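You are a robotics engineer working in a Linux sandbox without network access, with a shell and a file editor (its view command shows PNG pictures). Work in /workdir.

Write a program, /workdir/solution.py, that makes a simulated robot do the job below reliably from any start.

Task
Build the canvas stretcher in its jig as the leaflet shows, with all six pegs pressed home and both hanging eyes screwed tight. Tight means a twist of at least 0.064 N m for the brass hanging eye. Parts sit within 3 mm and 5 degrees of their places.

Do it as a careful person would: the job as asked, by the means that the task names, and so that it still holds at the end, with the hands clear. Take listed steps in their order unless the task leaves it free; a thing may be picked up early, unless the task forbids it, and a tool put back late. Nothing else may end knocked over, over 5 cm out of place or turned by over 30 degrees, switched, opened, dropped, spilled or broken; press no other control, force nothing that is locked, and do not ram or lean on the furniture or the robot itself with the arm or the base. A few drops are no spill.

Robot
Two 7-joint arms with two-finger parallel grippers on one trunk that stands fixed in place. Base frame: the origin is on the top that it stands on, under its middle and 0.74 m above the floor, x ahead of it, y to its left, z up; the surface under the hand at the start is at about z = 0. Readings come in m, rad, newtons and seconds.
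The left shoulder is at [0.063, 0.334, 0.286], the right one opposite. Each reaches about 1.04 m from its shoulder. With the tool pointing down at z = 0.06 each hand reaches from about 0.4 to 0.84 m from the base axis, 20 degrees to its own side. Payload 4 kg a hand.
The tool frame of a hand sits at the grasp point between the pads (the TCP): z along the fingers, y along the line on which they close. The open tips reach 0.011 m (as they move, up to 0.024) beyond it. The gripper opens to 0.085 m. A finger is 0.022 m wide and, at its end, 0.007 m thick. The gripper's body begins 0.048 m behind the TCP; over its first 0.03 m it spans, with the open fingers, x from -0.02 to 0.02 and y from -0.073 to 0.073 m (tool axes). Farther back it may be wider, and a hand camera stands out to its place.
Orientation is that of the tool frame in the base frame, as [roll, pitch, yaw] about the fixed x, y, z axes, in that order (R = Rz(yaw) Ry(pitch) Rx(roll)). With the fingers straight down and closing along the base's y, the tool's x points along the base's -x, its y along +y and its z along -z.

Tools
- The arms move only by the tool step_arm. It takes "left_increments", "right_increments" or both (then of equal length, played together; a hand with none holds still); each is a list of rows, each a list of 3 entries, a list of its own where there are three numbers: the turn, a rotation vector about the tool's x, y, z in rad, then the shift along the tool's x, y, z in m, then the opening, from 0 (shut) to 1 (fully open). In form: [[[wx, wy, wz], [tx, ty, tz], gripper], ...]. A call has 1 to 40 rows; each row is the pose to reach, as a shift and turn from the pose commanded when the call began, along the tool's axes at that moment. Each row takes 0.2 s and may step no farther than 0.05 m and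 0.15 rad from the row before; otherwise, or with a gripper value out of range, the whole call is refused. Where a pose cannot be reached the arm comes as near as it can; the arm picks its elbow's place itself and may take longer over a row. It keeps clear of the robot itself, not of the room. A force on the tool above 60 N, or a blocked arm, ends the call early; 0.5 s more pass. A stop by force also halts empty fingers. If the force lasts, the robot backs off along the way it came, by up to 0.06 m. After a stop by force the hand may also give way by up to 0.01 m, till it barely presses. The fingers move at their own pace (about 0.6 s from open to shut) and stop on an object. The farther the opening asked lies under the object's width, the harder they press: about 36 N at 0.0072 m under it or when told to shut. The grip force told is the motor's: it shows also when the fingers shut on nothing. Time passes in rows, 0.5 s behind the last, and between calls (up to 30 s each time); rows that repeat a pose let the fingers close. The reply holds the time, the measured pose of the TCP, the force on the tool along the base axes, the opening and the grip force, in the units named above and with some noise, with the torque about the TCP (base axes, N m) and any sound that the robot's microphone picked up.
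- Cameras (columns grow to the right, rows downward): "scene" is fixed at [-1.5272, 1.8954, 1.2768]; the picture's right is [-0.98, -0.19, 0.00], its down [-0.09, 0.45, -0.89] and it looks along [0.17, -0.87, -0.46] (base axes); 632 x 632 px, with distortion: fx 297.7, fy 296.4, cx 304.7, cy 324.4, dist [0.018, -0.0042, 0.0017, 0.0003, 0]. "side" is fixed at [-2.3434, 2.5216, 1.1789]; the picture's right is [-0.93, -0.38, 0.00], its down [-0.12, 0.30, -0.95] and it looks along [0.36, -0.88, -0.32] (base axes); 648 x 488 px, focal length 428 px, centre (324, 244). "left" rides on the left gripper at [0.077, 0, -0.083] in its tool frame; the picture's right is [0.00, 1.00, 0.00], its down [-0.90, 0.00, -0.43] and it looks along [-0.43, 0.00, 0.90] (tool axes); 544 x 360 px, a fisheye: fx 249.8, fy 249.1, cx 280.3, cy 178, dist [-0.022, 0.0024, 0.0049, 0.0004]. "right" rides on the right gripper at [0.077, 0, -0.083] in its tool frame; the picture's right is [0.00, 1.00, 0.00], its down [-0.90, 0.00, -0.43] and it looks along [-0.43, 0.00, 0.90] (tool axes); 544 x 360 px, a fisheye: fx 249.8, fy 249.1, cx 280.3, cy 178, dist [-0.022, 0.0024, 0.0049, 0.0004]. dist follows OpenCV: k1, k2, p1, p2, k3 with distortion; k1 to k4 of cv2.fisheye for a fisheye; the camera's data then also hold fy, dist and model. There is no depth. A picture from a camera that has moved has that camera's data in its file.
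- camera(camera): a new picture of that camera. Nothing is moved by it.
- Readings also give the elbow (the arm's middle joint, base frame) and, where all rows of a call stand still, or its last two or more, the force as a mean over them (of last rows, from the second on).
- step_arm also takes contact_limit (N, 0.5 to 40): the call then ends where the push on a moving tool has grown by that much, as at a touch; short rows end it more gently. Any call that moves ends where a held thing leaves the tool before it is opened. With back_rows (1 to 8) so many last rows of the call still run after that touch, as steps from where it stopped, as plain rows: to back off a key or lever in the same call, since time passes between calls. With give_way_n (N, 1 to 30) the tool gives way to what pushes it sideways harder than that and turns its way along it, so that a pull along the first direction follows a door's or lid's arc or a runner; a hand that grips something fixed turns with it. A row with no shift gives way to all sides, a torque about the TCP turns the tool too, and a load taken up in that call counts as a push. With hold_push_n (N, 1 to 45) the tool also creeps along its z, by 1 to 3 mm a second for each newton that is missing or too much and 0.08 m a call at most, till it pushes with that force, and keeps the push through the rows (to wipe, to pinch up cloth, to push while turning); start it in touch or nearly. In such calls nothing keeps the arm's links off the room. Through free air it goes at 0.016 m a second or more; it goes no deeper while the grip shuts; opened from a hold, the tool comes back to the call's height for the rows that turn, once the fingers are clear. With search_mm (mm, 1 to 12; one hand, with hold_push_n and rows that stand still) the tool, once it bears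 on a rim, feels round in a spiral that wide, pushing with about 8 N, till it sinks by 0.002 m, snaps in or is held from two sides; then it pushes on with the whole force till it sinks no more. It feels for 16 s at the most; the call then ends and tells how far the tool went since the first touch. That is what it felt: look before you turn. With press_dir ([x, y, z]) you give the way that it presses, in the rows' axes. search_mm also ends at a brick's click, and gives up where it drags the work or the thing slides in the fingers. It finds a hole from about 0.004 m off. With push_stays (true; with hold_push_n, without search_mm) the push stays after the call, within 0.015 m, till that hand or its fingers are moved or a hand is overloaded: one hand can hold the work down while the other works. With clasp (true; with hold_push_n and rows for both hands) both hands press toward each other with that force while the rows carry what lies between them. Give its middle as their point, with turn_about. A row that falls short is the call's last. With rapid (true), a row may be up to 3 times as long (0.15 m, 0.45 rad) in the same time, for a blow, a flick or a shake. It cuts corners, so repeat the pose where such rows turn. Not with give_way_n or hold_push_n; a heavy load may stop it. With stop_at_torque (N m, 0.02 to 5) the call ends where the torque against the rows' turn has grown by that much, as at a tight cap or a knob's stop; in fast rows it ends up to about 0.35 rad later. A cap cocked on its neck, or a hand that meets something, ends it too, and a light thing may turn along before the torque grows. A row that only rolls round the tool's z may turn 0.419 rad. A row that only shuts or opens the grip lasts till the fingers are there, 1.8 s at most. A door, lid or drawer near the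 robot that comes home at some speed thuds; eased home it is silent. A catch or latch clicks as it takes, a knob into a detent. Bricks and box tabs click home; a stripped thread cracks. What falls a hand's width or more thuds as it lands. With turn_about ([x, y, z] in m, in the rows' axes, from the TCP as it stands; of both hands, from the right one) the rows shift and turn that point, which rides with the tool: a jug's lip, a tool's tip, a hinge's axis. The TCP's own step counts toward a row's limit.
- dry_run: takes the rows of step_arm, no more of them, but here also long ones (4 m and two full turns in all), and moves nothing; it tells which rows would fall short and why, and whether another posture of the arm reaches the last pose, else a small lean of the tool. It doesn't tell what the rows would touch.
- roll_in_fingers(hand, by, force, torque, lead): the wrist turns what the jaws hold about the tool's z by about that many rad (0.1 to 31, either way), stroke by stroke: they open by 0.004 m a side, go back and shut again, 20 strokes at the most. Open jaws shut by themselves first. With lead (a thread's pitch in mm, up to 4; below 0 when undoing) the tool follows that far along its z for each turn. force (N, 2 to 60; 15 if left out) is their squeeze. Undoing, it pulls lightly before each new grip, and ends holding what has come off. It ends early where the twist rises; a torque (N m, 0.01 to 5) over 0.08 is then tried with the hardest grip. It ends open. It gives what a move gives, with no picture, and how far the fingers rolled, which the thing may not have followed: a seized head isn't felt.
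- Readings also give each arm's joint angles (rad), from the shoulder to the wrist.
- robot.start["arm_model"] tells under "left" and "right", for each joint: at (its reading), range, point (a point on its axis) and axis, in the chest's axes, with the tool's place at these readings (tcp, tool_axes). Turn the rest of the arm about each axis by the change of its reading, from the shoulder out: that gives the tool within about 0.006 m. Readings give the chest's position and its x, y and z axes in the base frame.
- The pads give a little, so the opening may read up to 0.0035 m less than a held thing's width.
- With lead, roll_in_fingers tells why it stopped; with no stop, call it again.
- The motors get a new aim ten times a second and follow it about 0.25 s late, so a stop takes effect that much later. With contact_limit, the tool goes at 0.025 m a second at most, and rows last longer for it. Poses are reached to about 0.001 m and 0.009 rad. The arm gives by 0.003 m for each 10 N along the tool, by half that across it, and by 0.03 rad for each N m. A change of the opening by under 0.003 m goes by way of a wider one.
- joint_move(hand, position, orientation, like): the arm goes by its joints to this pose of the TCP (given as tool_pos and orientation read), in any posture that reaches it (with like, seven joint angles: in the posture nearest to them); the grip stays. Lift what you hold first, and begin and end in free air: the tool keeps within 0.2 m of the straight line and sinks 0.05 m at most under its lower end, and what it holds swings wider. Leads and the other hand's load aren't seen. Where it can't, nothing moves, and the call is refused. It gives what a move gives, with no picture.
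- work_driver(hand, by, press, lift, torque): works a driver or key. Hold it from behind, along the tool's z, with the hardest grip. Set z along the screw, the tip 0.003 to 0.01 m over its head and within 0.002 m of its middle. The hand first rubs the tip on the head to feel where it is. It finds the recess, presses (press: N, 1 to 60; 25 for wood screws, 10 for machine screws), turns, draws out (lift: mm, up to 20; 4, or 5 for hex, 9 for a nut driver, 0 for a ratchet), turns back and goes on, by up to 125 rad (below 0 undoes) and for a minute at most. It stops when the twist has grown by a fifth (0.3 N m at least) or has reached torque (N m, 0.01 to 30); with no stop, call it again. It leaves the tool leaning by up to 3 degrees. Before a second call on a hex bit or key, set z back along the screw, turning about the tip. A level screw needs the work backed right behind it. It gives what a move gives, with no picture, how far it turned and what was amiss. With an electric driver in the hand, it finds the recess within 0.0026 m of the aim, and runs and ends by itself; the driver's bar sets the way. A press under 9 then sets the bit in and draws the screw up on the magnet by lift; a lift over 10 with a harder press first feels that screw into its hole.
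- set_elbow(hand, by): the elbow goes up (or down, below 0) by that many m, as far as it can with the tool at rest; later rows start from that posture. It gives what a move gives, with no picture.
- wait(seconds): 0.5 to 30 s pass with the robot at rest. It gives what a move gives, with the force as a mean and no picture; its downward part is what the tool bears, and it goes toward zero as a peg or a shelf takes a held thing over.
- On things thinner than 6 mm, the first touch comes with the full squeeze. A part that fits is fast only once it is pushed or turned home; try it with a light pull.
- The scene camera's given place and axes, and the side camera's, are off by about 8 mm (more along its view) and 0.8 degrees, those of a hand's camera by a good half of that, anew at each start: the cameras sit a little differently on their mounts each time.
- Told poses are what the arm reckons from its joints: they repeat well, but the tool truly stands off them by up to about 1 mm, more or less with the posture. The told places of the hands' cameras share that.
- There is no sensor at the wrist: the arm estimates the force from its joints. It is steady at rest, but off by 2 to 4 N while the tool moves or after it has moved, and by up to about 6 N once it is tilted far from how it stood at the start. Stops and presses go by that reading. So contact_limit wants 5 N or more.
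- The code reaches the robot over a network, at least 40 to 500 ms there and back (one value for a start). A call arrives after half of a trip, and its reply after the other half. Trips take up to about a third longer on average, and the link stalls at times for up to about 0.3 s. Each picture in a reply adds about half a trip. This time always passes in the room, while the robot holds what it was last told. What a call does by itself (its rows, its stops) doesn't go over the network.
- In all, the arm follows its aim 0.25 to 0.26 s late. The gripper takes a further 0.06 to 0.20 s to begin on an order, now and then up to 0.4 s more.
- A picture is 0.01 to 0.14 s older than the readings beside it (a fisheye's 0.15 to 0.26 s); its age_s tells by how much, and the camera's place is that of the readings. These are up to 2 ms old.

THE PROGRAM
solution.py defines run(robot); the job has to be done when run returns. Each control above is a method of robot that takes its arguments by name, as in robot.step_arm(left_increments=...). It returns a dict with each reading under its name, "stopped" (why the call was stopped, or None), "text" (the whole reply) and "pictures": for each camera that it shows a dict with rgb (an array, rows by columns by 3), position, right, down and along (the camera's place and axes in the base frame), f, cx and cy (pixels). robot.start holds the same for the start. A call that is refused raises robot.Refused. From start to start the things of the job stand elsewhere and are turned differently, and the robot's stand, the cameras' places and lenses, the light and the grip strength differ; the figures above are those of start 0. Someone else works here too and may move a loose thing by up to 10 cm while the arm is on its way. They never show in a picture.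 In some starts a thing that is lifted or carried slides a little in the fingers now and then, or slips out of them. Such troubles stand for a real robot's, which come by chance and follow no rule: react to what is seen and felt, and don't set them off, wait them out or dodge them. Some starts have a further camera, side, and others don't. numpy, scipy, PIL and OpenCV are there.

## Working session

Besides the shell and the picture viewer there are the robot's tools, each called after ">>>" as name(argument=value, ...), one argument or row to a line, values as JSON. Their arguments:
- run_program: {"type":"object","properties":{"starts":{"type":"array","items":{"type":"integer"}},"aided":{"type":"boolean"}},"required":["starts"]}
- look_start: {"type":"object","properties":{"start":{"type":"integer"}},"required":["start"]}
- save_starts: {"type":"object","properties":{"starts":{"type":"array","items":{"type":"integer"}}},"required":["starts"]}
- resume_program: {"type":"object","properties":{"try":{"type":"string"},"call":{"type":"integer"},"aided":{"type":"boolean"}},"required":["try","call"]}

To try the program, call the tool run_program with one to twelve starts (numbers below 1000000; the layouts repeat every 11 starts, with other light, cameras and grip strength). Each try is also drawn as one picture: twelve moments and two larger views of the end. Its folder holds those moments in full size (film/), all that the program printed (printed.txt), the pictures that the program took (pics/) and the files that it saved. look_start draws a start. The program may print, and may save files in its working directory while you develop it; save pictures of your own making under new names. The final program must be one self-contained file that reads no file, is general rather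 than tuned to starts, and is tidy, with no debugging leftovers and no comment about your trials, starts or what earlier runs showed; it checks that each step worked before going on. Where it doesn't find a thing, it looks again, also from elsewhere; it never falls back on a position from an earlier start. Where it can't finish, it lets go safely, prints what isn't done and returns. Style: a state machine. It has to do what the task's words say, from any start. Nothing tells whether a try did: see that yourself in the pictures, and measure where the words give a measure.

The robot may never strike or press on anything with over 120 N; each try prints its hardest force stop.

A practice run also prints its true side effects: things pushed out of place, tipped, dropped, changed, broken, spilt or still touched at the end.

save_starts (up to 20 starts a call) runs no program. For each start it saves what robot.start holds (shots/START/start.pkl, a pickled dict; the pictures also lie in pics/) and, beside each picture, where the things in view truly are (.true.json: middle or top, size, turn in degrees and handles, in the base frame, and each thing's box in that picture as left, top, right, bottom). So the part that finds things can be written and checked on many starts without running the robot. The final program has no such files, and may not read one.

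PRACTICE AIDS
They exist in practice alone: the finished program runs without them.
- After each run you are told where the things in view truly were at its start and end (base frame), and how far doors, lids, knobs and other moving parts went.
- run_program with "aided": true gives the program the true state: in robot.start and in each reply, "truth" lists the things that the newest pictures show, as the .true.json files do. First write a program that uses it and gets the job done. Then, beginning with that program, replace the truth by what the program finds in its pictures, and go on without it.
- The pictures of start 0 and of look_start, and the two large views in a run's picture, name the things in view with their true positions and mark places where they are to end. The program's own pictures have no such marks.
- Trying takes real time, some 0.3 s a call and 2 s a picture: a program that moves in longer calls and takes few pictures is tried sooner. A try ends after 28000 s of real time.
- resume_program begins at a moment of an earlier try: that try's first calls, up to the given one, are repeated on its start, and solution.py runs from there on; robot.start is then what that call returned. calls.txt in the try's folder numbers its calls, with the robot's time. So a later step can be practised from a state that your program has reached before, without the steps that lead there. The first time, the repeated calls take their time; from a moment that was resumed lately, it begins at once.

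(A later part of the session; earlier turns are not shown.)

```bash
cd /workdir; cat dev/s7_grasps.py dev/s8_hands.py; cat dev/probe.py dev/ds.py dev/show dev/build.py
```

```text
# ------------------------------------------------------------------------------------- grasps

HOVER = 0.05            # how far above a grasp the hand looks at it
ABOVE_SEAT = 0.085      # how far above its seat a bar is looked at
ABOVE_HOLE = 0.022      # how far above the frame a small part's tip is looked at
TOUCH = 0.002           # finger tips may come down on what is under them, so they are checked this much higher
RELEASE = 0.011         # how much wider than a thing the jaws open to let it go
LARGEST_DROP = 0.006    # how far above the bench a small part that is laid aside may be let go
LYING_HEIGHT = {PEG: 0.008, EYE: 0.003}     # of the place where a lying part is gripped
LYING_TILT = {PEG: 90 * DEG, EYE: 97 * DEG}
DOWN = turn(np.pi * Y)


@dataclass(eq=False)
class Grasp:
    thing: Thing
    pose: np.ndarray                # of the tool, as the jaws shut
    width: float                    # between the shut jaws
    cost: float
    gap: float = FULL_GAP           # between the jaws on their way down
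    arm: Arm = None
    posture: np.ndarray = None      # of the arm, hovering above the thing
    seat: Thing = None              # where the thing goes; None if it has to be laid aside first

    @property
    def held(self):
        return self.thing.carried(inverse(self.pose))


def tight(clearance, scale=0.0025):
    """The cost of passing so closely."""
    return np.where(clearance > 0.0012, 1.5 * np.exp(-np.maximum(clearance, 0) / scale), np.inf)


def bar_grasps(bar):
    """Tool poses across the bar, beside its middle so that the camera sees that, and their costs."""
    bite = min(0.013, bar.centre[2] + BAR_HEIGHT / 2 - 0.0075)
    height = BAR_HEIGHT - bite + tip_reach(bar.kind.width)
    options = grid((-0.05, -0.027, 0.027, 0.05), (0, np.pi))
    poses = np.array([[bar.pose @ level(x, 0, height, yaw) @ DOWN] for x, yaw in options])
    camera_side = np.sign(options[:, :1] * np.cos(options[:, 1:]))
    return poses, 20 * np.abs(options[:, :1]) - 0.1 * camera_side


def pad_grasps(contacts, jaw_axes, width, needed=1):
    """Tool poses (attitudes by places on the pads) whose pads close on so many of the contacts, and their costs."""
    leans = np.arange(-60, 61, 15) * DEG
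    attitudes = np.array([along(contacts.mean(0), jaws[2] * jaws - Z, jaws) @ turn(lean * Y)
                          for jaws in jaw_axes for lean in leans]).reshape(-1, 4, 4)
    pads = grid(np.arange(-0.012, 0.0121, 0.0015), (0.007, 0.004, 0.002, 0, -0.002))
    poses = attitudes[:, None] @ np.array([frame((x, 0, bite - tip_reach(width))) for x, bite in pads])
    on_pads = (contacts - poses[..., None, :3, 3]) @ poses[..., :3, :3]
    margins = np.minimum(FINGER_HALF_WIDTH - np.abs(on_pads[..., 0]), tip_reach(width) - on_pads[..., 2])
    costs = 1.5 * (1 - np.clip(margins, 0, 0.006).mean(-1) / 0.006) + 0.6 * (1 + poses[..., 2, 2]) + 1.5 * np.abs(poses[..., 2, 1])
    return poses, np.where((margins > 0.0019).sum(-1) >= needed, costs, np.inf)


def lies_flat(part):
    """Whether it is an eye that lies with its ring about level."""
    return part.kind is EYE and abs(part.pose[2, 1]) > np.cos(17 * DEG)


def cross_grasps(part, direct):
    """Grasps on a peg's head or across an eye's ring; direct ones leave the shank free to go in."""
    kind, axis = part.kind, part.pose[:3, 2]
    if kind is PEG:
        normal, first, spread = axis, unit(np.cross(axis, Z + 1e-6 * X)), (-0.004, 0, 0.004)
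    else:
        normal, first, spread = Z if lies_flat(part) else part.pose[:3, 1], part.pose[:3, 0], (0,)
    jaw_axes = [apply(turn(spin * normal), first) for spin in np.arange(0, 360, 15) * DEG]
    poses, costs = pad_grasps(apply(part.pose, np.outer(np.add(kind.hold, spread), Z)),
                              [jaws for jaws in jaw_axes if abs(jaws[2]) < 0.5 and abs(jaws @ axis) < 0.75], kind.width)
    corners = grid((-FINGER_HALF_WIDTH, FINGER_HALF_WIDTH), (-kind.width, kind.width), [tip_reach(kind.width)], [1])
    on_part = inverse(part.pose) @ poses
    corners = on_part[..., :3, :] @ corners.T
    slant = np.arccos(np.clip(-on_part[..., 2, 2], -1, 1))
    if direct and lies_flat(part):      # the pads get enough of a flat ring only from straight above
        costs += np.where((poses[..., 2, 2] < -0.99) & (poses[..., :3, 0] @ axis > 0.98), 0, np.inf)
    elif direct:
        costs += np.where((corners[..., 2, :].min(-1) > SET_IN[kind] + 0.0005) & (slant < 80 * DEG), slant ** 2, np.inf)
    else:
        overhang = (unit(on_part[..., None, :2, 2]) @ corners[..., :2, :]).max((-2, -1)) - LYING_HEIGHT[kind]
        costs += np.where(np.abs(slant - np.pi / 2) < 65 * DEG, (slant - np.pi / 2) ** 2 + 200 * np.maximum(overhang, 0), np.inf)
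    return poses, costs + 1.5 * np.abs(poses[..., :3, 1] @ axis)


def lengthwise_grasps(part):
    """Grasps on both ends of a lying part."""
    axis, length = part.pose[:3, 2], part.kind.size[2]
    contacts = apply(part.pose, np.outer((0.002, part.kind.hold), Z))
    contacts[:, 2] = part.centre[2] - abs(axis[2]) * length / 2 + 0.001
    jaw_axes = [compass(heading(axis) + yaw * DEG) for yaw in (0, 180, -12, 12, 168, 192) if abs(axis[2]) < 0.3]
    poses, costs = pad_grasps(contacts, jaw_axes, length, needed=2)
    off_middle = ((part.centre - poses[..., :3, 3]) * poses[..., :3, 1]).sum(-1)
    poses[..., :3, 3] += off_middle[..., None] * poses[..., :3, 1]
    return poses, costs + 2 * np.abs(poses[..., :3, 0] @ axis)


def resting(part):
    """The part as it has to stand or lie on something flat, and a box for what it rests on."""
    _, normal, axis = part.pose[:3, :3].T
    if abs(axis[2]) > np.cos(12 * DEG):
        axis = np.sign(axis[2]) * Z
    elif lies_flat(part):
        axis, normal = compass(heading(axis)) + np.cos(LYING_TILT[EYE]) * Z, Z
    part = Thing(part.kind, along(part.centre, axis, normal) @ frame(-part.kind.size[2] / 2 * Z), part.quality)
    lowest = (part.balls @ [0, 0, 1, -1]).min()
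    part = Thing(part.kind, raised(part.pose, max(0, -lowest)), part.quality)
    return part, slab(frame(part.centre * [1, 1, 0]), (-0.05, 0.05), (-0.05, 0.05), (-0.01, max(0, lowest - 0.001)))


def load_of(held):
    """A few balls that stand for the held thing."""
    if held.kind in SHANK:
        return np.c_[apply(held.pose, np.outer((0.005, 0.014, held.kind.hold), Z)), (0.005, 0.006, held.kind.width / 2)]
    return held.balls


def seat_goals(scene, held, seat):
    """Tool poses that put the held thing at its seat (a small part with its tip on the hole), and the hover height."""
    place = scene.place(seat).pose
    if held.kind in SHANK:
        place, yaws, hover = raised(place, SHANK[held.kind]), np.arange(0, 360, 20) * DEG, ABOVE_HOLE
    else:
        yaws, hover = (0, np.pi), ABOVE_SEAT
    return np.array([place @ turn(yaw * Z) @ inverse(held.pose) for yaw in yaws]), hover


def aside_goals(scene, arm, held, start):
    """Tool poses that lay the held small part on a free spot of the bench near the start, and their costs."""
    spots = floor_points((0.2, -0.6), (0.66, 0.5), 0, 0.03).reshape(-1, 3)
    room = np.min([box.distance(spots) for box in scene.boxes() + scene.leaflet_cover()], 0)
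    reach = np.linalg.norm(spots - arm.chain.foot, axis=1)
    costs = np.linalg.norm(spots - start, axis=1) + 8 * np.maximum(0.09 - room, 0) + 2 * np.abs(reach - 0.47)
    tilt, spins = LYING_TILT[held.kind], 24 if held.kind is PEG else 2
    lying = [frame(LYING_HEIGHT[held.kind] * Z) @ turn(tilt * X) @ level(0, 0, -held.kind.hold, spin) @ inverse(held.pose)
             for spin in np.arange(spins) * 2 * np.pi / spins]
    tool = min(lying, key=lambda pose: pose[2, 2] + abs(pose[2, 1]))
    index, yaws = grid(np.argsort(costs)[:4], np.arange(0, 360, 40) * DEG).T
    spots, costs = spots[np.int32(index)], costs[np.int32(index)]
    goals = np.array([level(*spot, yaw) @ tool for spot, yaw in zip(spots, yaws)])
    head_outward = ((goals @ held.pose)[:, :3, 2] * unit(spots - arm.chain.foot)).sum(1)
    return goals, costs + 2 * (held.kind is PEG) * (1 + head_outward)


def carry_goal(scene, planner, held, width, seat, start, near=None):
    """Where the tool takes the held thing: its pose at the seat (or at a free spot, if there is no
    seat), its pose and the arm's posture above that, and the cost. None if it cannot get there."""
    if seat:
        goals, hover = seat_goals(scene, held, seat)
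        costs, lowest = 0, raised(goals, -SET_IN.get(held.kind, 0))
    else:
        goals, costs = aside_goals(scene, planner.arm, held, start)
        hover, lowest = HOVER, raised(goals, LARGEST_DROP)
    costs = costs + tight(planner.hand_clearance(raised(lowest, TOUCH), (width, width + RELEASE)), 0.004)
    fitting = np.isfinite(costs)
    if not fitting.any():
        return None
    postures, reach = planner.postures(raised(goals[fitting], hover), lowest[fitting], near, count=6)
    costs, goals = costs[fitting] + reach, goals[fitting]
    best = costs.argmin()
    return (goals[best], raised(goals[best], hover), postures[best], costs[best]) if np.isfinite(costs[best]) else None


def in_line(held):
    """The held eye, turned about the line between the pads till it points along the fingers."""
    return Thing(EYE, along(apply(held.pose, EYE.hold * Z), -Z, X) @ frame(-EYE.hold * Z))


def righting_paths(jig_pose, held):
    """Paths of the tool that turn an eye, gripped lying, in line with the fingers: its tip rests on
    a side of the brace while its ring is brought over the tip, then the hand comes upright."""
    tilt, ring = 50 * DEG, apply(held.pose, EYE.hold * Z)
    lean = angle(held.pose[:3, 2], -Z) - tilt
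    stages = [(0.005, 0.03, tilt, lean), (0.005, 0, tilt, lean), (0, 0, tilt, lean), (0, 0, tilt * 2 / 3, lean),
              (0, 0, tilt / 3, lean), (0, 0, 0, lean), (0, 0, 0, lean / 2), (0, 0, 0, 0), (0.005, 0, 0, 0), (0.005, 0.03, 0, 0)]
    path = np.array([frame((-back, 0, up)) @ turn(-tilt * Y) @ frame(EYE.hold * Z) @ turn((tilt + lean) * Y) @ DOWN @ frame(-ring)
                     for back, up, tilt, lean in stages])
    return np.array([jig_pose @ level(x, side * (BRACE.width / 2 + 0.0018), FRAME_TOP - 0.008, -side * np.pi / 2) @ path
                     for side in (-1, 1) for x in (0, -0.04, 0.04)])


def righting_way(scene, planner, held):
    """Which of the righting paths is the best, its first pose and the posture there; or None."""
    paths = righting_paths(scene.jig.pose, held)
    postures, costs = planner.postures(paths[:, 0], paths[:, -2])
    costs += [tight(planner.hand_clearance(path, [EYE.width]).min()) for path in paths]
    best = costs.argmin()
    return (best, paths[best, 0], postures[best]) if np.isfinite(costs[best]) else None


def fitting_grasps(planner, thing, poses, costs, width, spares):
    """For each attitude, the cheapest of its grasps that the hand has room for and the arm can reach."""
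    fits, usable = np.full((len(spares), *costs.shape), np.inf), np.isfinite(costs)
    for fit, spare in zip(fits, spares if usable.any() else ()):
        room = planner.hand_clearance(raised(poses[usable], TOUCH), (width, width + spare))
        fit[usable] = costs[usable] + tight(room) + tight(spare / 2)
    grasps = []
    for attitude in np.flatnonzero(np.isfinite(fits).any((0, 2))):
        spare, pad = np.unravel_index(fits[:, attitude].argmin(), fits[:, attitude].shape)
        grasps.append(Grasp(thing, poses[attitude, pad], width, fits[spare, attitude, pad], width + spares[spare], planner.arm))
    if grasps:
        tools = np.array([grasp.pose for grasp in grasps])
        for grasp, posture, cost in zip(grasps, *planner.postures(raised(tools, HOVER), tools, count=6)):
            grasp.posture, grasp.cost = posture, grasp.cost + cost
    return [grasp for grasp in grasps if np.isfinite(grasp.cost)]


def plan_grasp(scene, arm, other, thing, direct, failed=()):
    """The best grasp with which this arm can bring the thing to a seat (direct) or lay it aside, or
    None. It keeps away from the tool poses of grasps that failed."""
    kind, boxes = thing.kind, scene.boxes(thing)
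    if kind in SHANK:
        thing, floor = resting(thing)
        planner = Planner(arm, other, boxes + [floor], kind.width + 0.014)
        grasps = fitting_grasps(planner, thing, *cross_grasps(thing, direct), kind.width, (0.014, 0.008))
        if not direct:
            grasps += fitting_grasps(planner, thing, *lengthwise_grasps(thing), kind.size[2], (0.012, 0.007))
    else:
        planner = Planner(arm, other, boxes, kind.width + 0.02)
        grasps = fitting_grasps(planner, thing, *bar_grasps(thing), kind.width, (0.02, 0.013, 0.009, 0.006))
    for grasp, pose in itertools.product(grasps, failed):
        grasp.cost += 2 * np.exp(-distance(grasp.pose, pose) / 0.03 - swing_between(grasp.pose, pose) / 0.4)
    complete = []
    for grasp in sorted(grasps, key=lambda grasp: grasp.cost)[:12]:
        carrying = Planner(arm, other, boxes, grasp.width, load_of(grasp.held))
        righted = direct and lies_flat(thing)
        if righted and not righting_way(scene, carrying, grasp.held):
            continue
        held = in_line(grasp.held) if righted else grasp.held
        for seat in scene.free_seats(kind) if direct else [None]:
            goal = carry_goal(scene, carrying, held, grasp.width, seat, thing.centre, grasp.posture)
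            if goal:
                grasp.seat, grasp.cost = seat, grasp.cost + goal[-1]
                complete.append(grasp)
                break
        if len(complete) == 4:
            break
    return min(complete, key=lambda grasp: grasp.cost, default=None)


# ------------------------------------------------------------------------------------- looking and carrying

# Views that cover the bench: x and y of the spot looked at, then yaw and slant in degrees.
SURVEY = {"left": [(0.33, -0.06, 0, 20), (0.45, 0.25, -20, 15), (0.40, 0.36, -80, 25), (0.24, 0.28, -120, 10),
                   (0.24, 0.10, -60, -15), (0.30, 0.22, 30, 0)],
          "right": [(0.45, -0.48, 0, 25), (0.58, -0.45, 0, 10), (0.52, -0.28, 20, 15), (0.33, -0.10, 70, 20),
                    (0.20, -0.30, 120, 15), (0.17, -0.48, 60, -15), (0.32, -0.45, -40, -5)]}
PARKING = {"left": (0.25, 0.55, 0.2), "right": (0.25, -0.62, 0.2)}
FULL_TURN = np.arange(-180, 180, 30) * DEG
CLEAR_HEIGHT = 0.11     # above this, the hand is clear of all that lies on the bench


def views_about(target, reach, yaws, slant):
    """Tool poses that look at the target about these ways, and the cost of straying from them."""
    options = grid(yaws, np.arange(-40, 41, 20) * DEG, np.array([0, -15, 15, -30]) * DEG)
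    poses = np.array([viewpoint(target, reach, yaw + aside, slant + steeper) for yaw, aside, steeper in options])
    return poses, np.abs(options[:, 1:]) @ [1.5, 2]


def close_views(part, boxes, earlier):
    """Tool poses for a close look at the part, and their costs: it must be in plain sight, and seen
    from another side than in the earlier views."""
    poses = np.array([viewpoint(part.centre, 0.19, yaw, slant)
                      for yaw, slant in grid(FULL_TURN, np.array([-25, -10, 10, 25, 35]) * DEG)])
    eyes, tops = (poses @ MOUNT)[:, :3, 3], part.balls[::4, :3] + 0.002 * Z
    costs = np.array([4 * np.any([box.hides(eye, tops) for box in boxes], 0).mean() for eye in eyes])
    for view in earlier:
        costs += [5 * max(0, 50 * DEG - angle(eye - part.centre, view.eye - part.centre)) for eye in eyes]
    return poses, costs


class Hands:
    """Both arms at the bench: one works while the other is parked."""

    def __init__(self, robot, scene):
        readings = dict(robot.start)
        self.scene = scene
        self.arm, self.other = (Arm(robot, name, readings) for name in ("left", "right"))
        self.held = None        # what the working hand holds, in the tool's axes

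    def nearest(self, point):
        return sorted((self.arm, self.other), key=lambda arm: np.linalg.norm(arm.chain.foot - point))

    def use(self, arm):
        if arm is not self.arm:
            self.park()
            self.arm, self.other = self.other, self.arm

    def park(self):
        self.reach(np.array([level(*PARKING[self.arm.name], yaw) @ DOWN for yaw in FULL_TURN]))

    def planner(self):
        return Planner(self.arm, self.other, self.scene.boxes(), self.arm.gap, self.held and load_of(self.held))

    def reach(self, poses, costs=0.0, ends=None):
        """Travels to the cheapest of the tool poses, from which the arm can go straight on to its end pose."""
        planner = self.planner()
        postures, efforts = planner.postures(poses, ends, count=6)
        best = np.argmin(efforts + costs)
        if not np.isfinite(efforts[best]):
            raise NoWay(f"the {self.arm.name} arm cannot get there")
        self.arm.travel(planner, postures[best], poses[best])

    def view_of(self, arm, reply):
        other = self.other if arm is self.arm else self.arm
        return View(reply["pictures"][arm.name], arm, np.r_[arm.chain.column, other.chain.body(other.posture)])

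    def snap(self):
        self.arm.call("wait", seconds=0.5)
        return self.view_of(self.arm, self.arm.call("camera", camera=self.arm.name))

    def look(self, poses, costs):
        self.reach(poses, costs)
        return self.snap()

    def survey(self, views, stray):
        """Adds the working hand's views of its side of the bench, each off the usual one by stray()."""
        arm = self.arm
        arm.set_gap(FULL_GAP)
        for spot in SURVEY[arm.name]:
            if views and self.scene.leaflet is None:
                self.scene.note_leaflet(views)
            x, y, yaw, slant = spot + stray()
            with contextlib.suppress(NoWay):
                views.append(self.look(*views_about(np.array([x, y, 0]), 0.3, [yaw * DEG], slant * DEG)))
        if not arm.camera_fix.any():
            fix = calibrate([view for view in views if view.arm is arm], arm.camera_fix)
            if fix is None:
                raise Surprise(f"the {arm.name} camera shows too little to be calibrated")
            arm.camera_fix = fix

    def carry(self, width, seat):
        """Takes the held thing above its seat, or above a free spot. Returns the tool pose that sets it down."""
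        planner = self.planner()
        way = carry_goal(self.scene, planner, self.held, width, seat, self.arm.pose[:3, 3])
        if way is None:
            raise Trouble(f"the {self.held.kind.name} cannot be set down as it is held")
        goal, hover, posture, _ = way
        self.arm.travel(planner, posture, hover)
        return goal

    def grips(self, width):
        return abs(self.arm.gap - width) < 0.004

    @property
    def load(self):
        return self.held.carried(self.arm.pose)

    def regard(self):
        """A view in which it has been seen how the held thing now sits in the fingers."""
        kind, view = self.held.kind, self.snap()
        if not self.grips(kind.width):
            raise Trouble(f"the {kind.name} has slipped in the fingers")
        if kind in SHANK:
            grip = inverse(self.held.pose) @ frame(apply(self.held.pose, kind.hold * Z))
            stiffness = springs((1.5, 3, 1.5), (1.5, 10, 1.5), grip)
            fits = [fit_part([view], kind, self.load.pose @ grip @ turn(pivot * DEG * Y) @ inverse(grip), stiffness)
                    for pivot in (0, -20, 20)]
            fits[0].quality += 0.03
        else:
            stiffness = springs((8, 1.5, 1.5), (0.5, 4, 1), inverse(self.held.pose))
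            fits = [fit_thing([view], kind, self.load.pose, stiffness, 0.2)]
        fit = best_of(fits, 0.45)
        if fit:
            self.held = fit.carried(inverse(self.arm.pose))
        return view

    def let_go(self, gap):
        """Opens the jaws and rises. Returns the thing as it was left."""
        thing, self.held = self.load, None
        self.arm.set_gap(gap)
        self.arm.rise(HOVER)
        return thing

    def get_clear(self):
        if self.arm.aim[2, 3] < CLEAR_HEIGHT:
            self.arm.rise(CLEAR_HEIGHT - self.arm.aim[2, 3])
# ---- development instrumentation (not part of the final program)
_NAMES={'peg':'wooden peg','eye':'brass hanging eye','long bar':'long stretcher bar','short bar':'short stretcher bar','brace':'narrow cross brace','jig':'stretcher jig','peg board':'peg board'}
_T=[]; _JOB=[]
def _d(t):
    if t is None: return 'None'
    c=t.centre; s='%s q%.2f %s yaw%.1f tilt%.1f'%(t.kind.name,t.quality,(c*1e3).round(1),np.degrees(heading(t.pose[:3,0])),np.degrees(angle(t.pose[:3,2],Z)))
    U=[u for u in _T if u['name']==_NAMES[t.kind.name] and 'yaw' in u]
    if U:
        u=min(U,key=lambda u:np.linalg.norm(c-u['centre'])); s+=' | err %s true yaw %d tilt %d'%(((c-u['centre'])*1e3).round(1),u['yaw'],u['tilt'])
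    return s
def _wrap(owner,name,after=None,before=None):
    f=owner[name] if isinstance(owner,dict) else getattr(owner,name)
    def g(*a,**k):
        if before: before(*a,**k)
        r=f(*a,**k)
        if after: after(r,*a,**k)
        return r
    g.__name__=name
    if isinstance(owner,dict): owner[name]=g
    else: setattr(owner,name,g)
def _state(name):
    def b(self):
        _JOB[:]=[self]; print('==',name,'t',self.hands.arm.readings['time_s'],'call',self.hands.arm.robot._n,self.hands.arm.name,'seat',SEATS.index(self.seat) if self.seat else None)
    _wrap(Job,name,before=b)
for _n in 'survey examine plan pick right_eye lay_bar check_bar insert press screw set_down recover finish give_up'.split(): _state(_n)
_loud=[False]
def _fit(r,*a,**k):
    if _loud[0]: print('    fit',_d(r),'moved',((r.centre-Thing(r.kind,a[2]).centre)*1e3).round(1))
_wrap(globals(),'fit_thing',_fit); _wrap(globals(),'fit_part',_fit)
def _noisy(owner,name):
    f=getattr(owner,name)
    def g(*a,**k):
        old=_loud[0]; _loud[0]=not _quiet[0]
        if _loud[0]: print('   ',name)
        try: return f(*a,**k)
        finally: _loud[0]=old
    setattr(owner,name,g)
_quiet=[False]
for _o,_n in ((Scene,'follow'),(Scene,'hole_in'),(Scene,'seen_again'),(Scene,'bar_in'),(Scene,'part_in'),(Hands,'regard')): _noisy(_o,_n)
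_read=Scene.read
def _read2(self,views):
    _quiet[0]=True
    try: _read(self,views)
    finally: _quiet[0]=False
    _T[:]=[u for T in _ALL[-len(views):] for u in T]
    for t in [self.jig,self.board]+self.loose+self.hints: print('    seen',_d(t))
    print('    filled',[SEATS.index(s) for s in self.filled],'done',[SEATS.index(s) for s in self.done])
Scene.read=_read2
_ALL=[]
_wrap(Job,'examine',lambda r,self: print('    examined',_d(self.thing)))
def _g(r,self):
    g=self.grasp; hp=apply(g.held.pose,g.thing.kind.hold*Z)
    print('    grasp cost %.1f lean %d gap %d width %d pad %.1f,%.1f seat %s'%(g.cost,np.degrees(angle(g.pose[:3,2],-Z)),g.gap*1e3,g.width*1e3,hp[0]*1e3,(tip_reach(g.width)-hp[2])*1e3,g.seat and SEATS.index(g.seat)))
_wrap(Job,'plan',_g)
_wrap(Arm,'touch_down',lambda r,self,goal,beyond: print('    touch_down ends %.1f above, off %s'%(r*1e3,((self.pose-goal)[:2,3]*1e3).round(1))))
_wrap(Job,'note',before=lambda self,t: (_TROUBLES.append('%d:%s'%(self.hands.arm.robot._n,str(t)[:50])),print('!! TROUBLE',t)))
_TROUBLES=[]
import pickle as _pk, os as _os
_KINDS={k.name:k for k in (LONG_BAR,SHORT_BAR,BRACE,PEG,EYE,JIG,PEG_BOARD)}
_STATES={}
def _dump(job):
    sc=job.scene; t=lambda th: th and (th.kind.name,th.pose.copy(),th.quality)
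    _STATES[job.hands.arm.robot._n]=dict(leaflet=sc.leaflet,jig=t(sc.jig),board=t(sc.board),loose=[t(x) for x in sc.loose],hints=[t(x) for x in sc.hints],
        filled={SEATS.index(s):None if th is s else t(th) for s,th in sc.filled.items()},done=[SEATS.index(s) for s in sc.done],outdated=job.outdated,
        fix={a.name:(a.camera_fix,a.cast,a.opening,a.aim) for a in (job.hands.arm,job.hands.other)},active=job.hands.arm.name,turned=[job.turned[h] for h in HOLES],start=_START[0])
    _pk.dump(_STATES,open('states.pkl','wb'))
def _restore(job,d):
    sc=job.scene; t=lambda x: x and Thing(_KINDS[x[0]],x[1],x[2]); h=job.hands
    sc.leaflet=d['leaflet']; sc.jig=t(d['jig']); sc.board=t(d['board']); sc.loose=[t(x) for x in d['loose']]; sc.hints=[t(x) for x in d['hints']]
    sc.filled={SEATS[i]:t(x) or SEATS[i] for i,x in d['filled'].items()}; sc.done={SEATS[i] for i in d['done']}; job.outdated=d['outdated']
    if h.arm.name!=d['active']: h.arm,h.other=h.other,h.arm
    for a in (h.arm,h.other):
        a.camera_fix,a.cast,o,aim=d['fix'][a.name]
        if o is not None: a.opening,a.aim=o,aim
    job.turned=dict(zip(HOLES,d['turned'])); job.first_views=[]
_wrap(Job,'choose',before=_dump)
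_START=[None]
def run(robot):
    d=None
    if 'RESUME' in globals():
        d=_pk.load(open('/workdir/runs/%s/states.pkl'%RESUME[0],'rb'))[RESUME[1]]
        robot.start={**d['start'],**{a:b for a,b in robot.start.items() if a!='pictures'}}; robot._log[0]=('start',{},dict(robot.start)); robot._n=RESUME[1]
    _START[0]={**robot.start,'pictures':{a:b for a,b in robot.start['pictures'].items() if a in('left','right')}}
    job=Job(robot)
    if d:
        _restore(job,d); first=[job.survey]
        def once():
            del job.survey; return job.choose
        job.survey=once
        if 'experiment' in globals(): return experiment(job)
    job.run()
import sys; sys.path.insert(0,'/workdir/dev')
import subprocess; subprocess.run(['python3','/workdir/dev/build.py','lib'])
from lib import *
import pickle,glob,time,os
class FR:
    def __init__(s,start): s.start=start
def blockers_of(arms,h):
    o=arms['left' if h=='right' else 'right']; return np.r_[arms[h].chain.column,o.chain.body(o.posture)]
def load(run,cal=True):
    """returns views (list, each with .hand,.truth), arms"""
    L=pickle.load(open(f'/workdir/runs/{run}/log.pkl','rb')); st=L[0][2]; rd=dict(st)
    arms={h:Arm(FR(st),h,rd) for h in('left','right')}; V=[]
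    cache=f'/tmp/fix_{run}.pkl'
    if cal and os.path.exists(cache):
        for h,f in pickle.load(open(cache,'rb')).items(): arms[h].camera_fix=f
    for n,k,r in L:
        if n=='camera': rd.update(r['state'])
        if n in('start','camera'):
            for h in('left','right'):
                if h in r['pictures']:
                    v=View(r['pictures'][h],arms[h],blockers_of(arms,h)); v.hand=h; v.truth=r.get('truth'); v.start=n=='start'; V.append(v)
    return V,arms
RUNS=['013_start%d'%s for s in (13,14,15,16,17,18,19,20,22,23)]
def tile(ims,cols,path='/tmp/m.png',scale=1):
    ims=[np.uint8(np.clip(i*255,0,255)) if i.dtype!=np.uint8 else i for i in ims]
    ims=[np.dstack([i]*3) if i.ndim==2 else i for i in ims]
    if scale!=1: ims=[cv2.resize(i,None,fx=scale,fy=scale,interpolation=cv2.INTER_AREA if scale<1 else cv2.INTER_NEAREST) for i in ims]
    h=max(i.shape[0] for i in ims)+2; w=max(i.shape[1] for i in ims)+2
    W=np.zeros((h*((len(ims)+cols-1)//cols),w*cols,3),np.uint8)
    for k,i in enumerate(ims): W[k//cols*h:k//cols*h+i.shape[0],k%cols*w:k%cols*w+i.shape[1]]=i
    cv2.imwrite(path,W[...,::-1])
def truths(V):
    T=[]
    for v in V:
        for t in v.truth or []:
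            if 'yaw' in t and not any(t['name']==u['name'] and np.linalg.norm(np.subtract(t['centre'],u['centre']))<0.02 for u in T): T.append(t)
    return T
def err(thing,T,name):
    c=thing.centre; t=min([t for t in T if name in t['name']],key=lambda t:np.linalg.norm(c-t['centre']))
    dy=(np.degrees(heading(thing.pose[:3,0]))-t['yaw']+45)%90-45
    return '%s q%.2f d%s yaw%.1f tilt%.1f/%d'%(thing.kind.name,thing.quality,((c-t['centre'])*1e3).round(1),dy,np.degrees(angle(thing.pose[:3,2],Z)),t['tilt'])
def draw(v,things,scale=1):
    im=cv2.resize(v.rgb,None,fx=scale,fy=scale,interpolation=cv2.INTER_CUBIC)
    for t in things:
        P=t.kind.outline[:,:3] if t.kind.outline is not None else t.kind.balls[:,:3]
        for u in (v.project(apply(t.pose,P))+0.5)*scale-0.5: cv2.circle(im,np.int32(u*16),8,(255,0,255) if t.kind.outline is not None else (0,0,255),-1,shift=4)
    return im
KINDS={k.name:k for k in (LONG_BAR,SHORT_BAR,BRACE,PEG,EYE)}
def scene_of(run):
    d=pickle.load(open(f'/tmp/sc_{run}.pkl','rb')); sc=Scene(); sc.leaflet=d['leaflet']; sc.jig=Thing(JIG,d['jig']); sc.board=Thing(PEG_BOARD,d['board'])
    sc.loose=[Thing(KINDS[n],p,q) for n,p,q in d['loose']]; return sc
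def arms_of(run):
    st=pickle.load(open(f'/workdir/runs/{run}/log.pkl','rb'))[0][2]; rd=dict(st); return {h:Arm(FR(st),h,rd) for h in('left','right')}
def pics(run):
    """raw pictures in order with truth"""
    L=pickle.load(open(f'/workdir/runs/{run}/log.pkl','rb'))
    return [list(r['pictures'].values())[0]['rgb'] for n,k,r in L if n=='camera']
def calibrated(run):
    """views (index = pic number) with the cameras calibrated as in the job"""
    cache=f'/tmp/fix_{run}.pkl'
    if not os.path.exists(cache):
        V,arms=load(run); F={}
        for h,n in (('left',7),('right',8)): F[h]=calibrate([v for v in V if v.hand==h][:n],np.zeros(6))
        pickle.dump(F,open(cache,'wb'))
    V,arms=load(run); return V[2:],arms
#!/bin/bash
# show RUN [from_line_regex] : compact log
sed -e 's/ M \[[^]]*\]//' -e "s/{'contact_limit': 6}/CL/" runs/$1/out.txt | cut -c1-200
#!/usr/bin/env python3
"""build.py [final | experiment.py]"""
import sys,glob
src=''.join(open(f).read() for f in sorted(glob.glob('/workdir/dev/s[0-9]_*.py')))
open('/workdir/dev/lib.py','w').write(src)
if len(sys.argv)>1 and sys.argv[1]=='lib': sys.exit()
if len(sys.argv)>1 and sys.argv[1]=='final': src=src.rstrip()+'\n'
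else:
    for f in sys.argv[1:]: src+='\n'+open(f).read()
    src+='\n'+open('/workdir/dev/proxy.py').read()
compile(src,'solution.py','exec')
open('/workdir/solution.py','w').write(src)
```

```bash
cd /workdir; dev/show 018_start19 | awk '/== examine/{c++} c>=1' | sed -n 1,175p | cut -c1-170
```

```text
== examine t 267.7 call 160 left seat 12
  #161 joint_move l  t 271.3 [0.2603, 0.4187, 0.2468] F [0.5, -1.9, 2.1] gap 0.0352 0.1
  #162 joint_move l  t 273.6 [0.2503, 0.5503, 0.2004] F [-0.1, -1.7, 1.0] gap 0.0352 0.1
  #163 joint_move r  t 275.5 [0.5374, -0.4399, 0.1017] F [-1.4, 1.1, -1.5] gap 0.0433 0.0
  #165 camera r pic 28
  #166 joint_move r  t 282.7 [0.5573, -0.4481, 0.1001] F [-0.4, 0.8, -1.5] gap 0.0433 0.1
  #168 camera r pic 29
    follow
    examined peg q0.90 [ 539.8 -437.9   14.9] yaw1.8 tilt5.4 | err [-1.2  1.1  0.9] true yaw -114 tilt 0
== plan t 283.7 call 168 right seat 12
    grasp cost 1.3 lean 0 gap 30 width 16 pad 4.5,7.0 seat 5
== pick t 283.7 call 168 right seat 5
  #169 step_arm r  t 289.1 [0.5577, -0.4484, 0.1002] F [0.7, 1.3, -1.3] gap 0.03 0.1
  #170 joint_move r  t 290.8 [0.5355, -0.4357, 0.0896] F [0.8, -1.0, -0.7] gap 0.03 0.1
  #172 camera r pic 30
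    seen_again
    fit peg q0.94 [ 540.4 -437.9   14.9] yaw1.8 tilt0.0 | err [-0.6  1.1  0.9] true yaw -114 tilt 0 moved [ 0.6 -0.  -0. ]
  #173 step_arm r  t 293.0 [0.536, -0.4358, 0.0698] F [-0.8, -0.2, 0.5] gap 0.03 0.0
  #174 step_arm r CL t 296.2 [0.5358, -0.4354, 0.0448] F [-0.3, 0.7, 1.0] gap 0.03 0.0
    touch_down ends 4.9 above, off [-0.7  0.3]
  #175 step_arm r  t 297.2 [0.5361, -0.4355, 0.0452] F [-1.6, 0.2, 0.9] gap 0.03 0.1
  #176 step_arm r CL t 298.4 [0.5361, -0.4357, 0.0387] F [-0.6, -0.1, 1.5] gap 0.03 0.1
    touch_down ends -1.2 above, off [-0.4 -0. ]
  #177 step_arm r  t 299.6 [0.5361, -0.4357, 0.0386] F [-0.2, 0.7, 1.9] gap 0.0159 31.1
  #178 step_arm r  t 300.7 [0.537, -0.4358, 0.0896] F [0.0, 0.4, -2.3] gap 0.0159 31.4
== insert t 300.7 call 178 right seat 5
  #179 joint_move r  t 302.6 [0.4268, -0.2663, 0.0991] F [0.4, -1.5, -1.6] gap 0.0159 30.6
  #180 joint_move r  t 305.2 [0.2064, 0.0736, 0.095] F [0.1, 0.2, 0.0] gap 0.0159 31.0
    regard
  #182 camera r pic 31
    fit peg q0.98 [203.7  77.2  71.1] yaw159.8 tilt0.8 | err [-1.3  0.2  0.1] true yaw 44 tilt 0 moved [-0.4  0.  -0.3]
    fit peg q0.72 [205.3  75.3  71.4] yaw161.3 tilt19.8 | err [ 0.3 -1.7  0.4] true yaw 44 tilt 0 moved [-0.5  0.4 -0.4]
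    fit peg q0.95 [203.4  77.7  71.7] yaw159.9 tilt4.2 | err [-1.6  0.7  0.7] true yaw 44 tilt 0 moved [ 1.  -1.6 -0.1]
    hole_in
    fit short bar q0.85 [301.   76.5  26. ] yaw-0.0 tilt0.0 | err [-1.  -0.5  0. ] true yaw 180 tilt 0 moved [-1.3 -0.2  0. ]
  #183 step_arm r  t 307.6 [0.2058, 0.0724, 0.0759] F [0.3, 0.9, -0.2] gap 0.0159 31.0
  #184 step_arm r CL t 309.6 [0.2059, 0.0727, 0.0672] F [0.3, 1.6, 1.5] gap 0.0159 30.8
     >> stopped in row 7 (right hand): the force on the tool changed by as much as was asked; the commanded pose now lies on the row's line, as far along as the tool got
    touch_down ends -5.9 above, off [-0.1  0.2]
  #185 step_arm r  t 310.6 [0.2059, 0.0728, 0.0672] F [-0.3, 1.6, 0.6] gap 0.0274 0.0
  #186 step_arm r  t 311.8 [0.2062, 0.0724, 0.1175] F [-1.7, 0.6, -1.0] gap 0.0274 0.0
== press t 311.8 call 186 right seat 5
  #187 step_arm r  t 313.0 [0.2063, 0.0726, 0.1174] F [-1.6, 0.5, -0.8] gap 0.0 23.4
  #188 joint_move r  t 314.2 [0.2039, 0.0767, 0.1111] F [-0.3, 1.3, -0.1] gap 0.0 23.0
  #190 camera r pic 32
    part_in
    fit peg q0.96 [203.6  74.7  38.9] yaw0.6 tilt0.4 | err [-0.4 -2.3 -4.1] true yaw 45 tilt 0 moved [-0.2 -2.2  3.6]
    hole_in
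    fit short bar q0.94 [300.9  76.4  26. ] yaw-0.1 tilt0.0 | err [-1.1 -0.6  0. ] true yaw 180 tilt 0 moved [-1.4 -0.3  0. ]
  #191 step_arm r  t 316.6 [0.2023, 0.076, 0.0866] F [-0.2, 0.1, 0.5] gap 0.0 23.4
  #192 step_arm r CL t 318.9 [0.2026, 0.0768, 0.0763] F [-1.1, 0.6, 1.3] gap 0.0 21.1
     >> stopped in row 9 (right hand): the force on the tool changed by as much as was asked; the commanded pose now lies on the row's line, as far along as the tool got
    touch_down ends 5.0 above, off [0.2 0.3]
  #193 step_arm r {'hold_push_n': 25} t 321.3 [0.2025, 0.0771, 0.0704] F [-1.7, -5.6, 23.9] gap 0.0 21.0
     >> heard: snap
  #194 step_arm r  t 322.5 [0.2026, 0.0763, 0.1091] F [0.9, 0.6, -1.1] gap 0.0 23.4
== examine t 322.5 call 194 right seat 12
  #195 joint_move r  t 328.4 [0.2007, -0.2916, 0.1308] F [0.8, 0.9, -0.5] gap 0.0 23.0
  #196 joint_move r  t 329.8 [0.1992, -0.3525, 0.0725] F [0.1, 0.8, 1.1] gap 0.0 23.2
  #198 camera r pic 33
  #199 joint_move r  t 337.3 [0.1939, -0.4562, 0.1249] F [-0.8, 2.0, -1.5] gap 0.0 23.4
  #200 joint_move r  t 339.3 [0.1345, -0.4657, 0.0728] F [-0.6, 2.2, -1.2] gap 0.0 23.7
  #202 camera r pic 34
    follow
    fit peg board q1.00 [ 292.7 -449.5   13.8] yaw0.1 tilt0.0 | err [-10.3 -64.5   0.8] true yaw -90 tilt 0 moved [ 0.7 -0.2  0.8]
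    examined peg q0.94 [ 166.6 -408.9   11.4] yaw-66.7 tilt101.6 | err [0.6 0.1 1.4] true yaw -98 tilt 99
== plan t 340.4 call 202 right seat 12
    grasp cost 5.8 lean 61 gap 30 width 16 pad -6.0,0.0 seat 6
== pick t 340.4 call 202 right seat 6
  #203 step_arm r  t 342.4 [0.1344, -0.4657, 0.0728] F [-1.2, 2.1, -1.3] gap 0.03 0.0
  #204 joint_move r  t 344.0 [0.1458, -0.424, 0.0763] F [-2.6, 1.4, -2.6] gap 0.03 0.1
  #206 camera r pic 35
    seen_again
    fit peg q0.95 [ 167.  -409.    11.4] yaw-65.9 tilt101.6 | err [ 1.  -0.   1.4] true yaw -98 tilt 99 moved [ 0.4 -0.1 -0. ]
  #207 step_arm r  t 346.2 [0.1458, -0.4237, 0.0559] F [-0.7, 1.7, -0.4] gap 0.03 0.0
  #208 step_arm r CL t 349.4 [0.1456, -0.4241, 0.0314] F [-1.0, 2.8, 0.1] gap 0.03 0.1
    touch_down ends 5.0 above, off [-0.3  0. ]
  #209 step_arm r  t 350.4 [0.1455, -0.4242, 0.0316] F [-0.9, 3.4, 0.4] gap 0.03 0.0
  #210 step_arm r CL t 351.6 [0.1457, -0.4241, 0.0261] F [-1.1, 2.2, 1.1] gap 0.03 0.0
    touch_down ends -0.3 above, off [-0.2  0. ]
  #211 step_arm r  t 352.7 [0.1456, -0.4241, 0.0252] F [-1.3, 2.0, -0.2] gap 0.0159 31.1
  #212 step_arm r  t 353.9 [0.1461, -0.4244, 0.0752] F [-0.7, 2.5, -2.0] gap 0.0159 30.6
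== insert t 353.9 call 212 right seat 6
  #213 joint_move r  t 360.4 [0.4676, -0.2249, 0.094] F [-2.1, -0.3, -2.2] gap 0.0159 30.4
  #214 joint_move r  t 364.9 [0.4032, 0.0577, 0.0938] F [1.1, 0.3, -2.1] gap 0.0159 30.7
    regard
  #216 camera r pic 36
    fit peg q0.96 [401.3  76.6  71.7] yaw-160.1 tilt0.7 | err [-0.7 -0.4  0.7] true yaw -83 tilt 3 moved [-0.1 -0.   0.4]
    fit peg q0.94 [401.2  77.4  71.4] yaw-160.2 tilt7.9 | err [-0.8  0.4  0.4] true yaw -83 tilt 3 moved [ 0.1 -1.9 -0.4]
    fit peg q0.93 [401.5  74.   72.2] yaw-161.0 tilt20.6 | err [-0.5 -3.   1.2] true yaw -83 tilt 3 moved [-0.2  0.2  0.4]
    hole_in
    fit short bar q0.97 [301.6  77.   26.2] yaw0.0 tilt0.0 | err [-0.4  0.   0.2] true yaw -180 tilt 0 moved [-0.7  0.3  0.2]
  #217 step_arm r  t 367.3 [0.4023, 0.0575, 0.0741] F [-0.7, 1.8, 0.8] gap 0.0159 30.2
  #218 step_arm r CL t 369.2 [0.4024, 0.0577, 0.0629] F [-2.5, 1.6, 2.1] gap 0.0159 30.5
    touch_down ends -8.4 above, off [0.3 0.1]
  #219 step_arm r  t 370.4 [0.4018, 0.0574, 0.0614] F [0.0, 2.1, -1.5] gap 0.0278 0.1
  #220 step_arm r  t 371.6 [0.4016, 0.0574, 0.1114] F [-0.3, 2.3, -3.0] gap 0.0278 0.1
== press t 371.6 call 220 right seat 6
  #221 step_arm r  t 372.8 [0.4015, 0.0575, 0.1112] F [-0.5, 2.6, -2.2] gap 0.0 24.7
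  #222 joint_move r  t 375.8 [0.4008, 0.0721, 0.1638] F [0.0, 1.1, -1.5] gap 0.0 24.8
  #223 joint_move r  t 377.0 [0.4005, 0.0768, 0.1115] F [0.1, 0.7, -0.2] gap 0.0 24.7
  #225 camera r pic 37
    part_in
    fit peg q0.95 [399.9  77.9  37.9] yaw2.4 tilt0.3 | err [-1.1  0.9 -2.1] true yaw -83 tilt 1 moved [-0.9  1.3  2.7]
    hole_in
    fit short bar q0.94 [301.8  77.   26. ] yaw0.1 tilt0.0 | err [-0.2 -0.   0. ] true yaw -180 tilt 0 moved [-0.5  0.3  0. ]
  #226 step_arm r  t 379.2 [0.4002, 0.0768, 0.0869] F [0.7, 1.3, 1.4] gap 0.0 25.0
  #227 step_arm r CL t 381.7 [0.4005, 0.077, 0.0764] F [-1.9, -0.4, 2.4] gap 0.0 25.0
     >> stopped in row 9 (right hand): the force on the tool changed by as much as was asked; the commanded pose now lies on the row's line, as far along as the tool got
    touch_down ends 5.1 above, off [ 0.2 -0.1]
  #228 step_arm r {'hold_push_n': 25} t 384.1 [0.4009, 0.0776, 0.0701] F [-8.1, -5.9, 27.0] gap 0.0 20.8
     >> heard: snap
  #229 step_arm r  t 385.2 [0.4005, 0.0777, 0.1058] F [-1.9, 0.2, -1.1] gap 0.0 25.0
== examine t 385.2 call 229 right seat 12
  #230 joint_move r  t 388.2 [0.4933, -0.36, 0.1014] F [-0.5, -1.1, 0.9] gap 0.0 24.5
  #232 camera r pic 38
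  #233 joint_move r  t 395.2 [0.4766, -0.3704, 0.1015] F [-0.3, 1.8, 0.1] gap 0.0 24.8
  #235 camera r pic 39
    follow
    fit peg board q1.00 [ 292.6 -449.1   12.9] yaw-0.1 tilt0.0 | err [-10.4 -64.1  -0.1] true yaw -90 tilt 0 moved [-0.   0.3 -0.1]
    examined peg q0.90 [ 492.3 -380.3   14.7] yaw0.3 tilt1.1 | err [-0.7  0.7  0.7] true yaw 82 tilt 0
== plan t 396.3 call 235 right seat 12
    grasp cost 1.3 lean 0 gap 30 width 16 pad 4.5,7.0 seat 7
== pick t 396.3 call 235 right seat 7
  #236 step_arm r  t 402.9 [0.4766, -0.3703, 0.1015] F [-0.7, 0.2, -0.9] gap 0.03 0.1
  #237 joint_move r  t 404.2 [0.4971, -0.3816, 0.0898] F [-0.7, 1.0, 0.0] gap 0.03 0.0
  #239 camera r pic 40
    seen_again
    fit peg q0.94 [ 492.2 -380.3   14.7] yaw0.2 tilt0.0 | err [-0.8  0.7  0.7] true yaw 82 tilt 0 moved [-0.1 -0.  -0. ]
  #240 step_arm r  t 406.4 [0.4964, -0.3824, 0.0695] F [-0.9, 0.1, -0.1] gap 0.03 0.0
  #241 step_arm r CL t 409.6 [0.4966, -0.3814, 0.0445] F [0.0, 0.3, 0.8] gap 0.03 0.1
    touch_down ends 4.8 above, off [0.  0.1]
  #242 step_arm r  t 410.6 [0.4966, -0.3813, 0.0445] F [0.6, 0.9, 0.3] gap 0.03 0.1
  #243 step_arm r CL t 411.8 [0.4967, -0.3812, 0.0386] F [0.5, 1.3, 1.4] gap 0.03 0.1
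    touch_down ends -1.1 above, off [0.1 0.3]
  #244 step_arm r  t 412.8 [0.4966, -0.3811, 0.0387] F [-0.5, 1.4, 1.3] gap 0.0159 30.9
  #245 step_arm r  t 413.9 [0.4966, -0.3813, 0.0893] F [1.7, -0.3, -3.1] gap 0.0159 30.7
== insert t 413.9 call 245 right seat 7
  #246 joint_move r  t 416.9 [0.245, -0.1019, 0.1023] F [1.0, 2.0, 0.9] gap 0.0159 31.1
  #247 joint_move r  t 418.1 [0.2043, -0.055, 0.0947] F [1.7, -0.5, 0.6] gap 0.0159 31.2
    regard
  #249 camera r pic 41
    fit peg q0.98 [204.1 -60.   70.7] yaw99.9 tilt0.3 | err [-0.9 -1.   0.7] true yaw -179 tilt 0 moved [ 0.1 -0.2 -0.2]
    fit peg q0.71 [204.3 -57.5  71.1] yaw100.8 tilt19.6 | err [-0.7  1.5  1.1] true yaw -179 tilt 0 moved [ 0.1 -0.5 -0.3]
    fit peg q0.95 [204.  -60.6  71.4] yaw99.9 tilt4.6 | err [-1.  -1.6  1.4] true yaw -179 tilt 0 moved [ 0.3  2.  -0. ]
    hole_in
    fit brace q0.96 [302.  -60.1  25.8] yaw-0.1 tilt0.0 | err [-1.  -0.1 -0.2] true yaw 0 tilt 0 moved [-0.2 -0.3 -0.2]
  #250 step_arm r  t 420.4 [0.2039, -0.056, 0.0759] F [-0.7, 2.3, -0.4] gap 0.0159 30.8
  #251 step_arm r  t 421.4 [0.2039, -0.055, 0.0765] F [1.0, 1.5, -0.9] gap 0.0159 30.3
  #252 step_arm r CL t 423.3 [0.2039, -0.0547, 0.0684] F [0.8, 0.3, -0.9] gap 0.0155 30.7
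     >> stopped in row 7 (right hand): the force on the tool changed by as much as was asked; the commanded pose now lies on the row's line, as far along as the tool got
    touch_down ends -4.9 above, off [0.1 0.4]
  #253 step_arm r  t 424.1 [0.2036, -0.0553, 0.0761] F [-0.4, 0.8, -3.6] gap 0.0155 30.9
  #254 step_arm r  t 425.1 [0.2039, -0.0536, 0.0763] F [0.3, 0.7, -0.7] gap 0.0155 31.3
  #255 step_arm r CL t 427.1 [0.2038, -0.054, 0.068] F [1.0, 1.6, 0.1] gap 0.0155 30.8
     >> stopped in row 7 (right hand): the force on the tool changed by as much as was asked; the commanded pose now lies on the row's line, as far along as the tool got
    touch_down ends -5.3 above, off [-0.2 -0.4]
  #256 step_arm r  t 428.6 [0.2038, -0.054, 0.068] F [0.2, 1.4, 0.0] gap 0.0278 0.1
  #257 step_arm r  t 429.8 [0.204, -0.0544, 0.1184] F [-1.1, 0.3, -1.6] gap 0.0278 0.0
== press t 429.8 call 257 right seat 7
  #258 step_arm r  t 430.9 [0.2034, -0.0537, 0.118] F [0.3, 0.2, -0.4] gap 0.0 25.0
  #259 joint_move r  t 432.1 [0.2035, -0.0593, 0.1114] F [0.3, 0.5, -0.5] gap 0.0 25.1
  #261 camera r pic 42
    part_in
    fit peg q0.95 [203.6 -56.9  41.1] yaw-1.5 tilt0.4 | err [-0.4  1.1 -2.9] true yaw -177 tilt 2 moved [0.  2.8 5.8]
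    hole_in
    fit brace q0.99 [302.  -58.6  26.5] yaw-0.8 tilt0.0 | err [-1.   0.4 -2.5] true yaw 0 tilt 1 moved [-0.2  1.2  0.5]
  #262 step_arm r  t 434.3 [0.203, -0.0573, 0.087] F [0.1, -0.8, 0.5] gap 0.0 24.9
  #263 step_arm r CL t 436.1 [0.2031, -0.0574, 0.0814] F [-0.2, 0.7, 0.4] gap 0.0 25.1
     >> stopped in row 6 (right hand): the force on the tool changed by as much as was asked; the commanded pose now lies on the row's line, as far along as the tool got
    touch_down ends 10.1 above, off [-0.4 -0.3]
  #264 step_arm r {'hold_push_n': 25} t 438.5 [0.2028, -0.0573, 0.0744] F [-3.6, -2.1, 24.3] gap 0.0 21.0
     >> heard: snap
  #265 step_arm r  t 439.7 [0.2034, -0.0578, 0.116] F [1.7, -0.8, -3.4] gap 0.0 24.8
press: the peg's head stands 3 mm off its home
```

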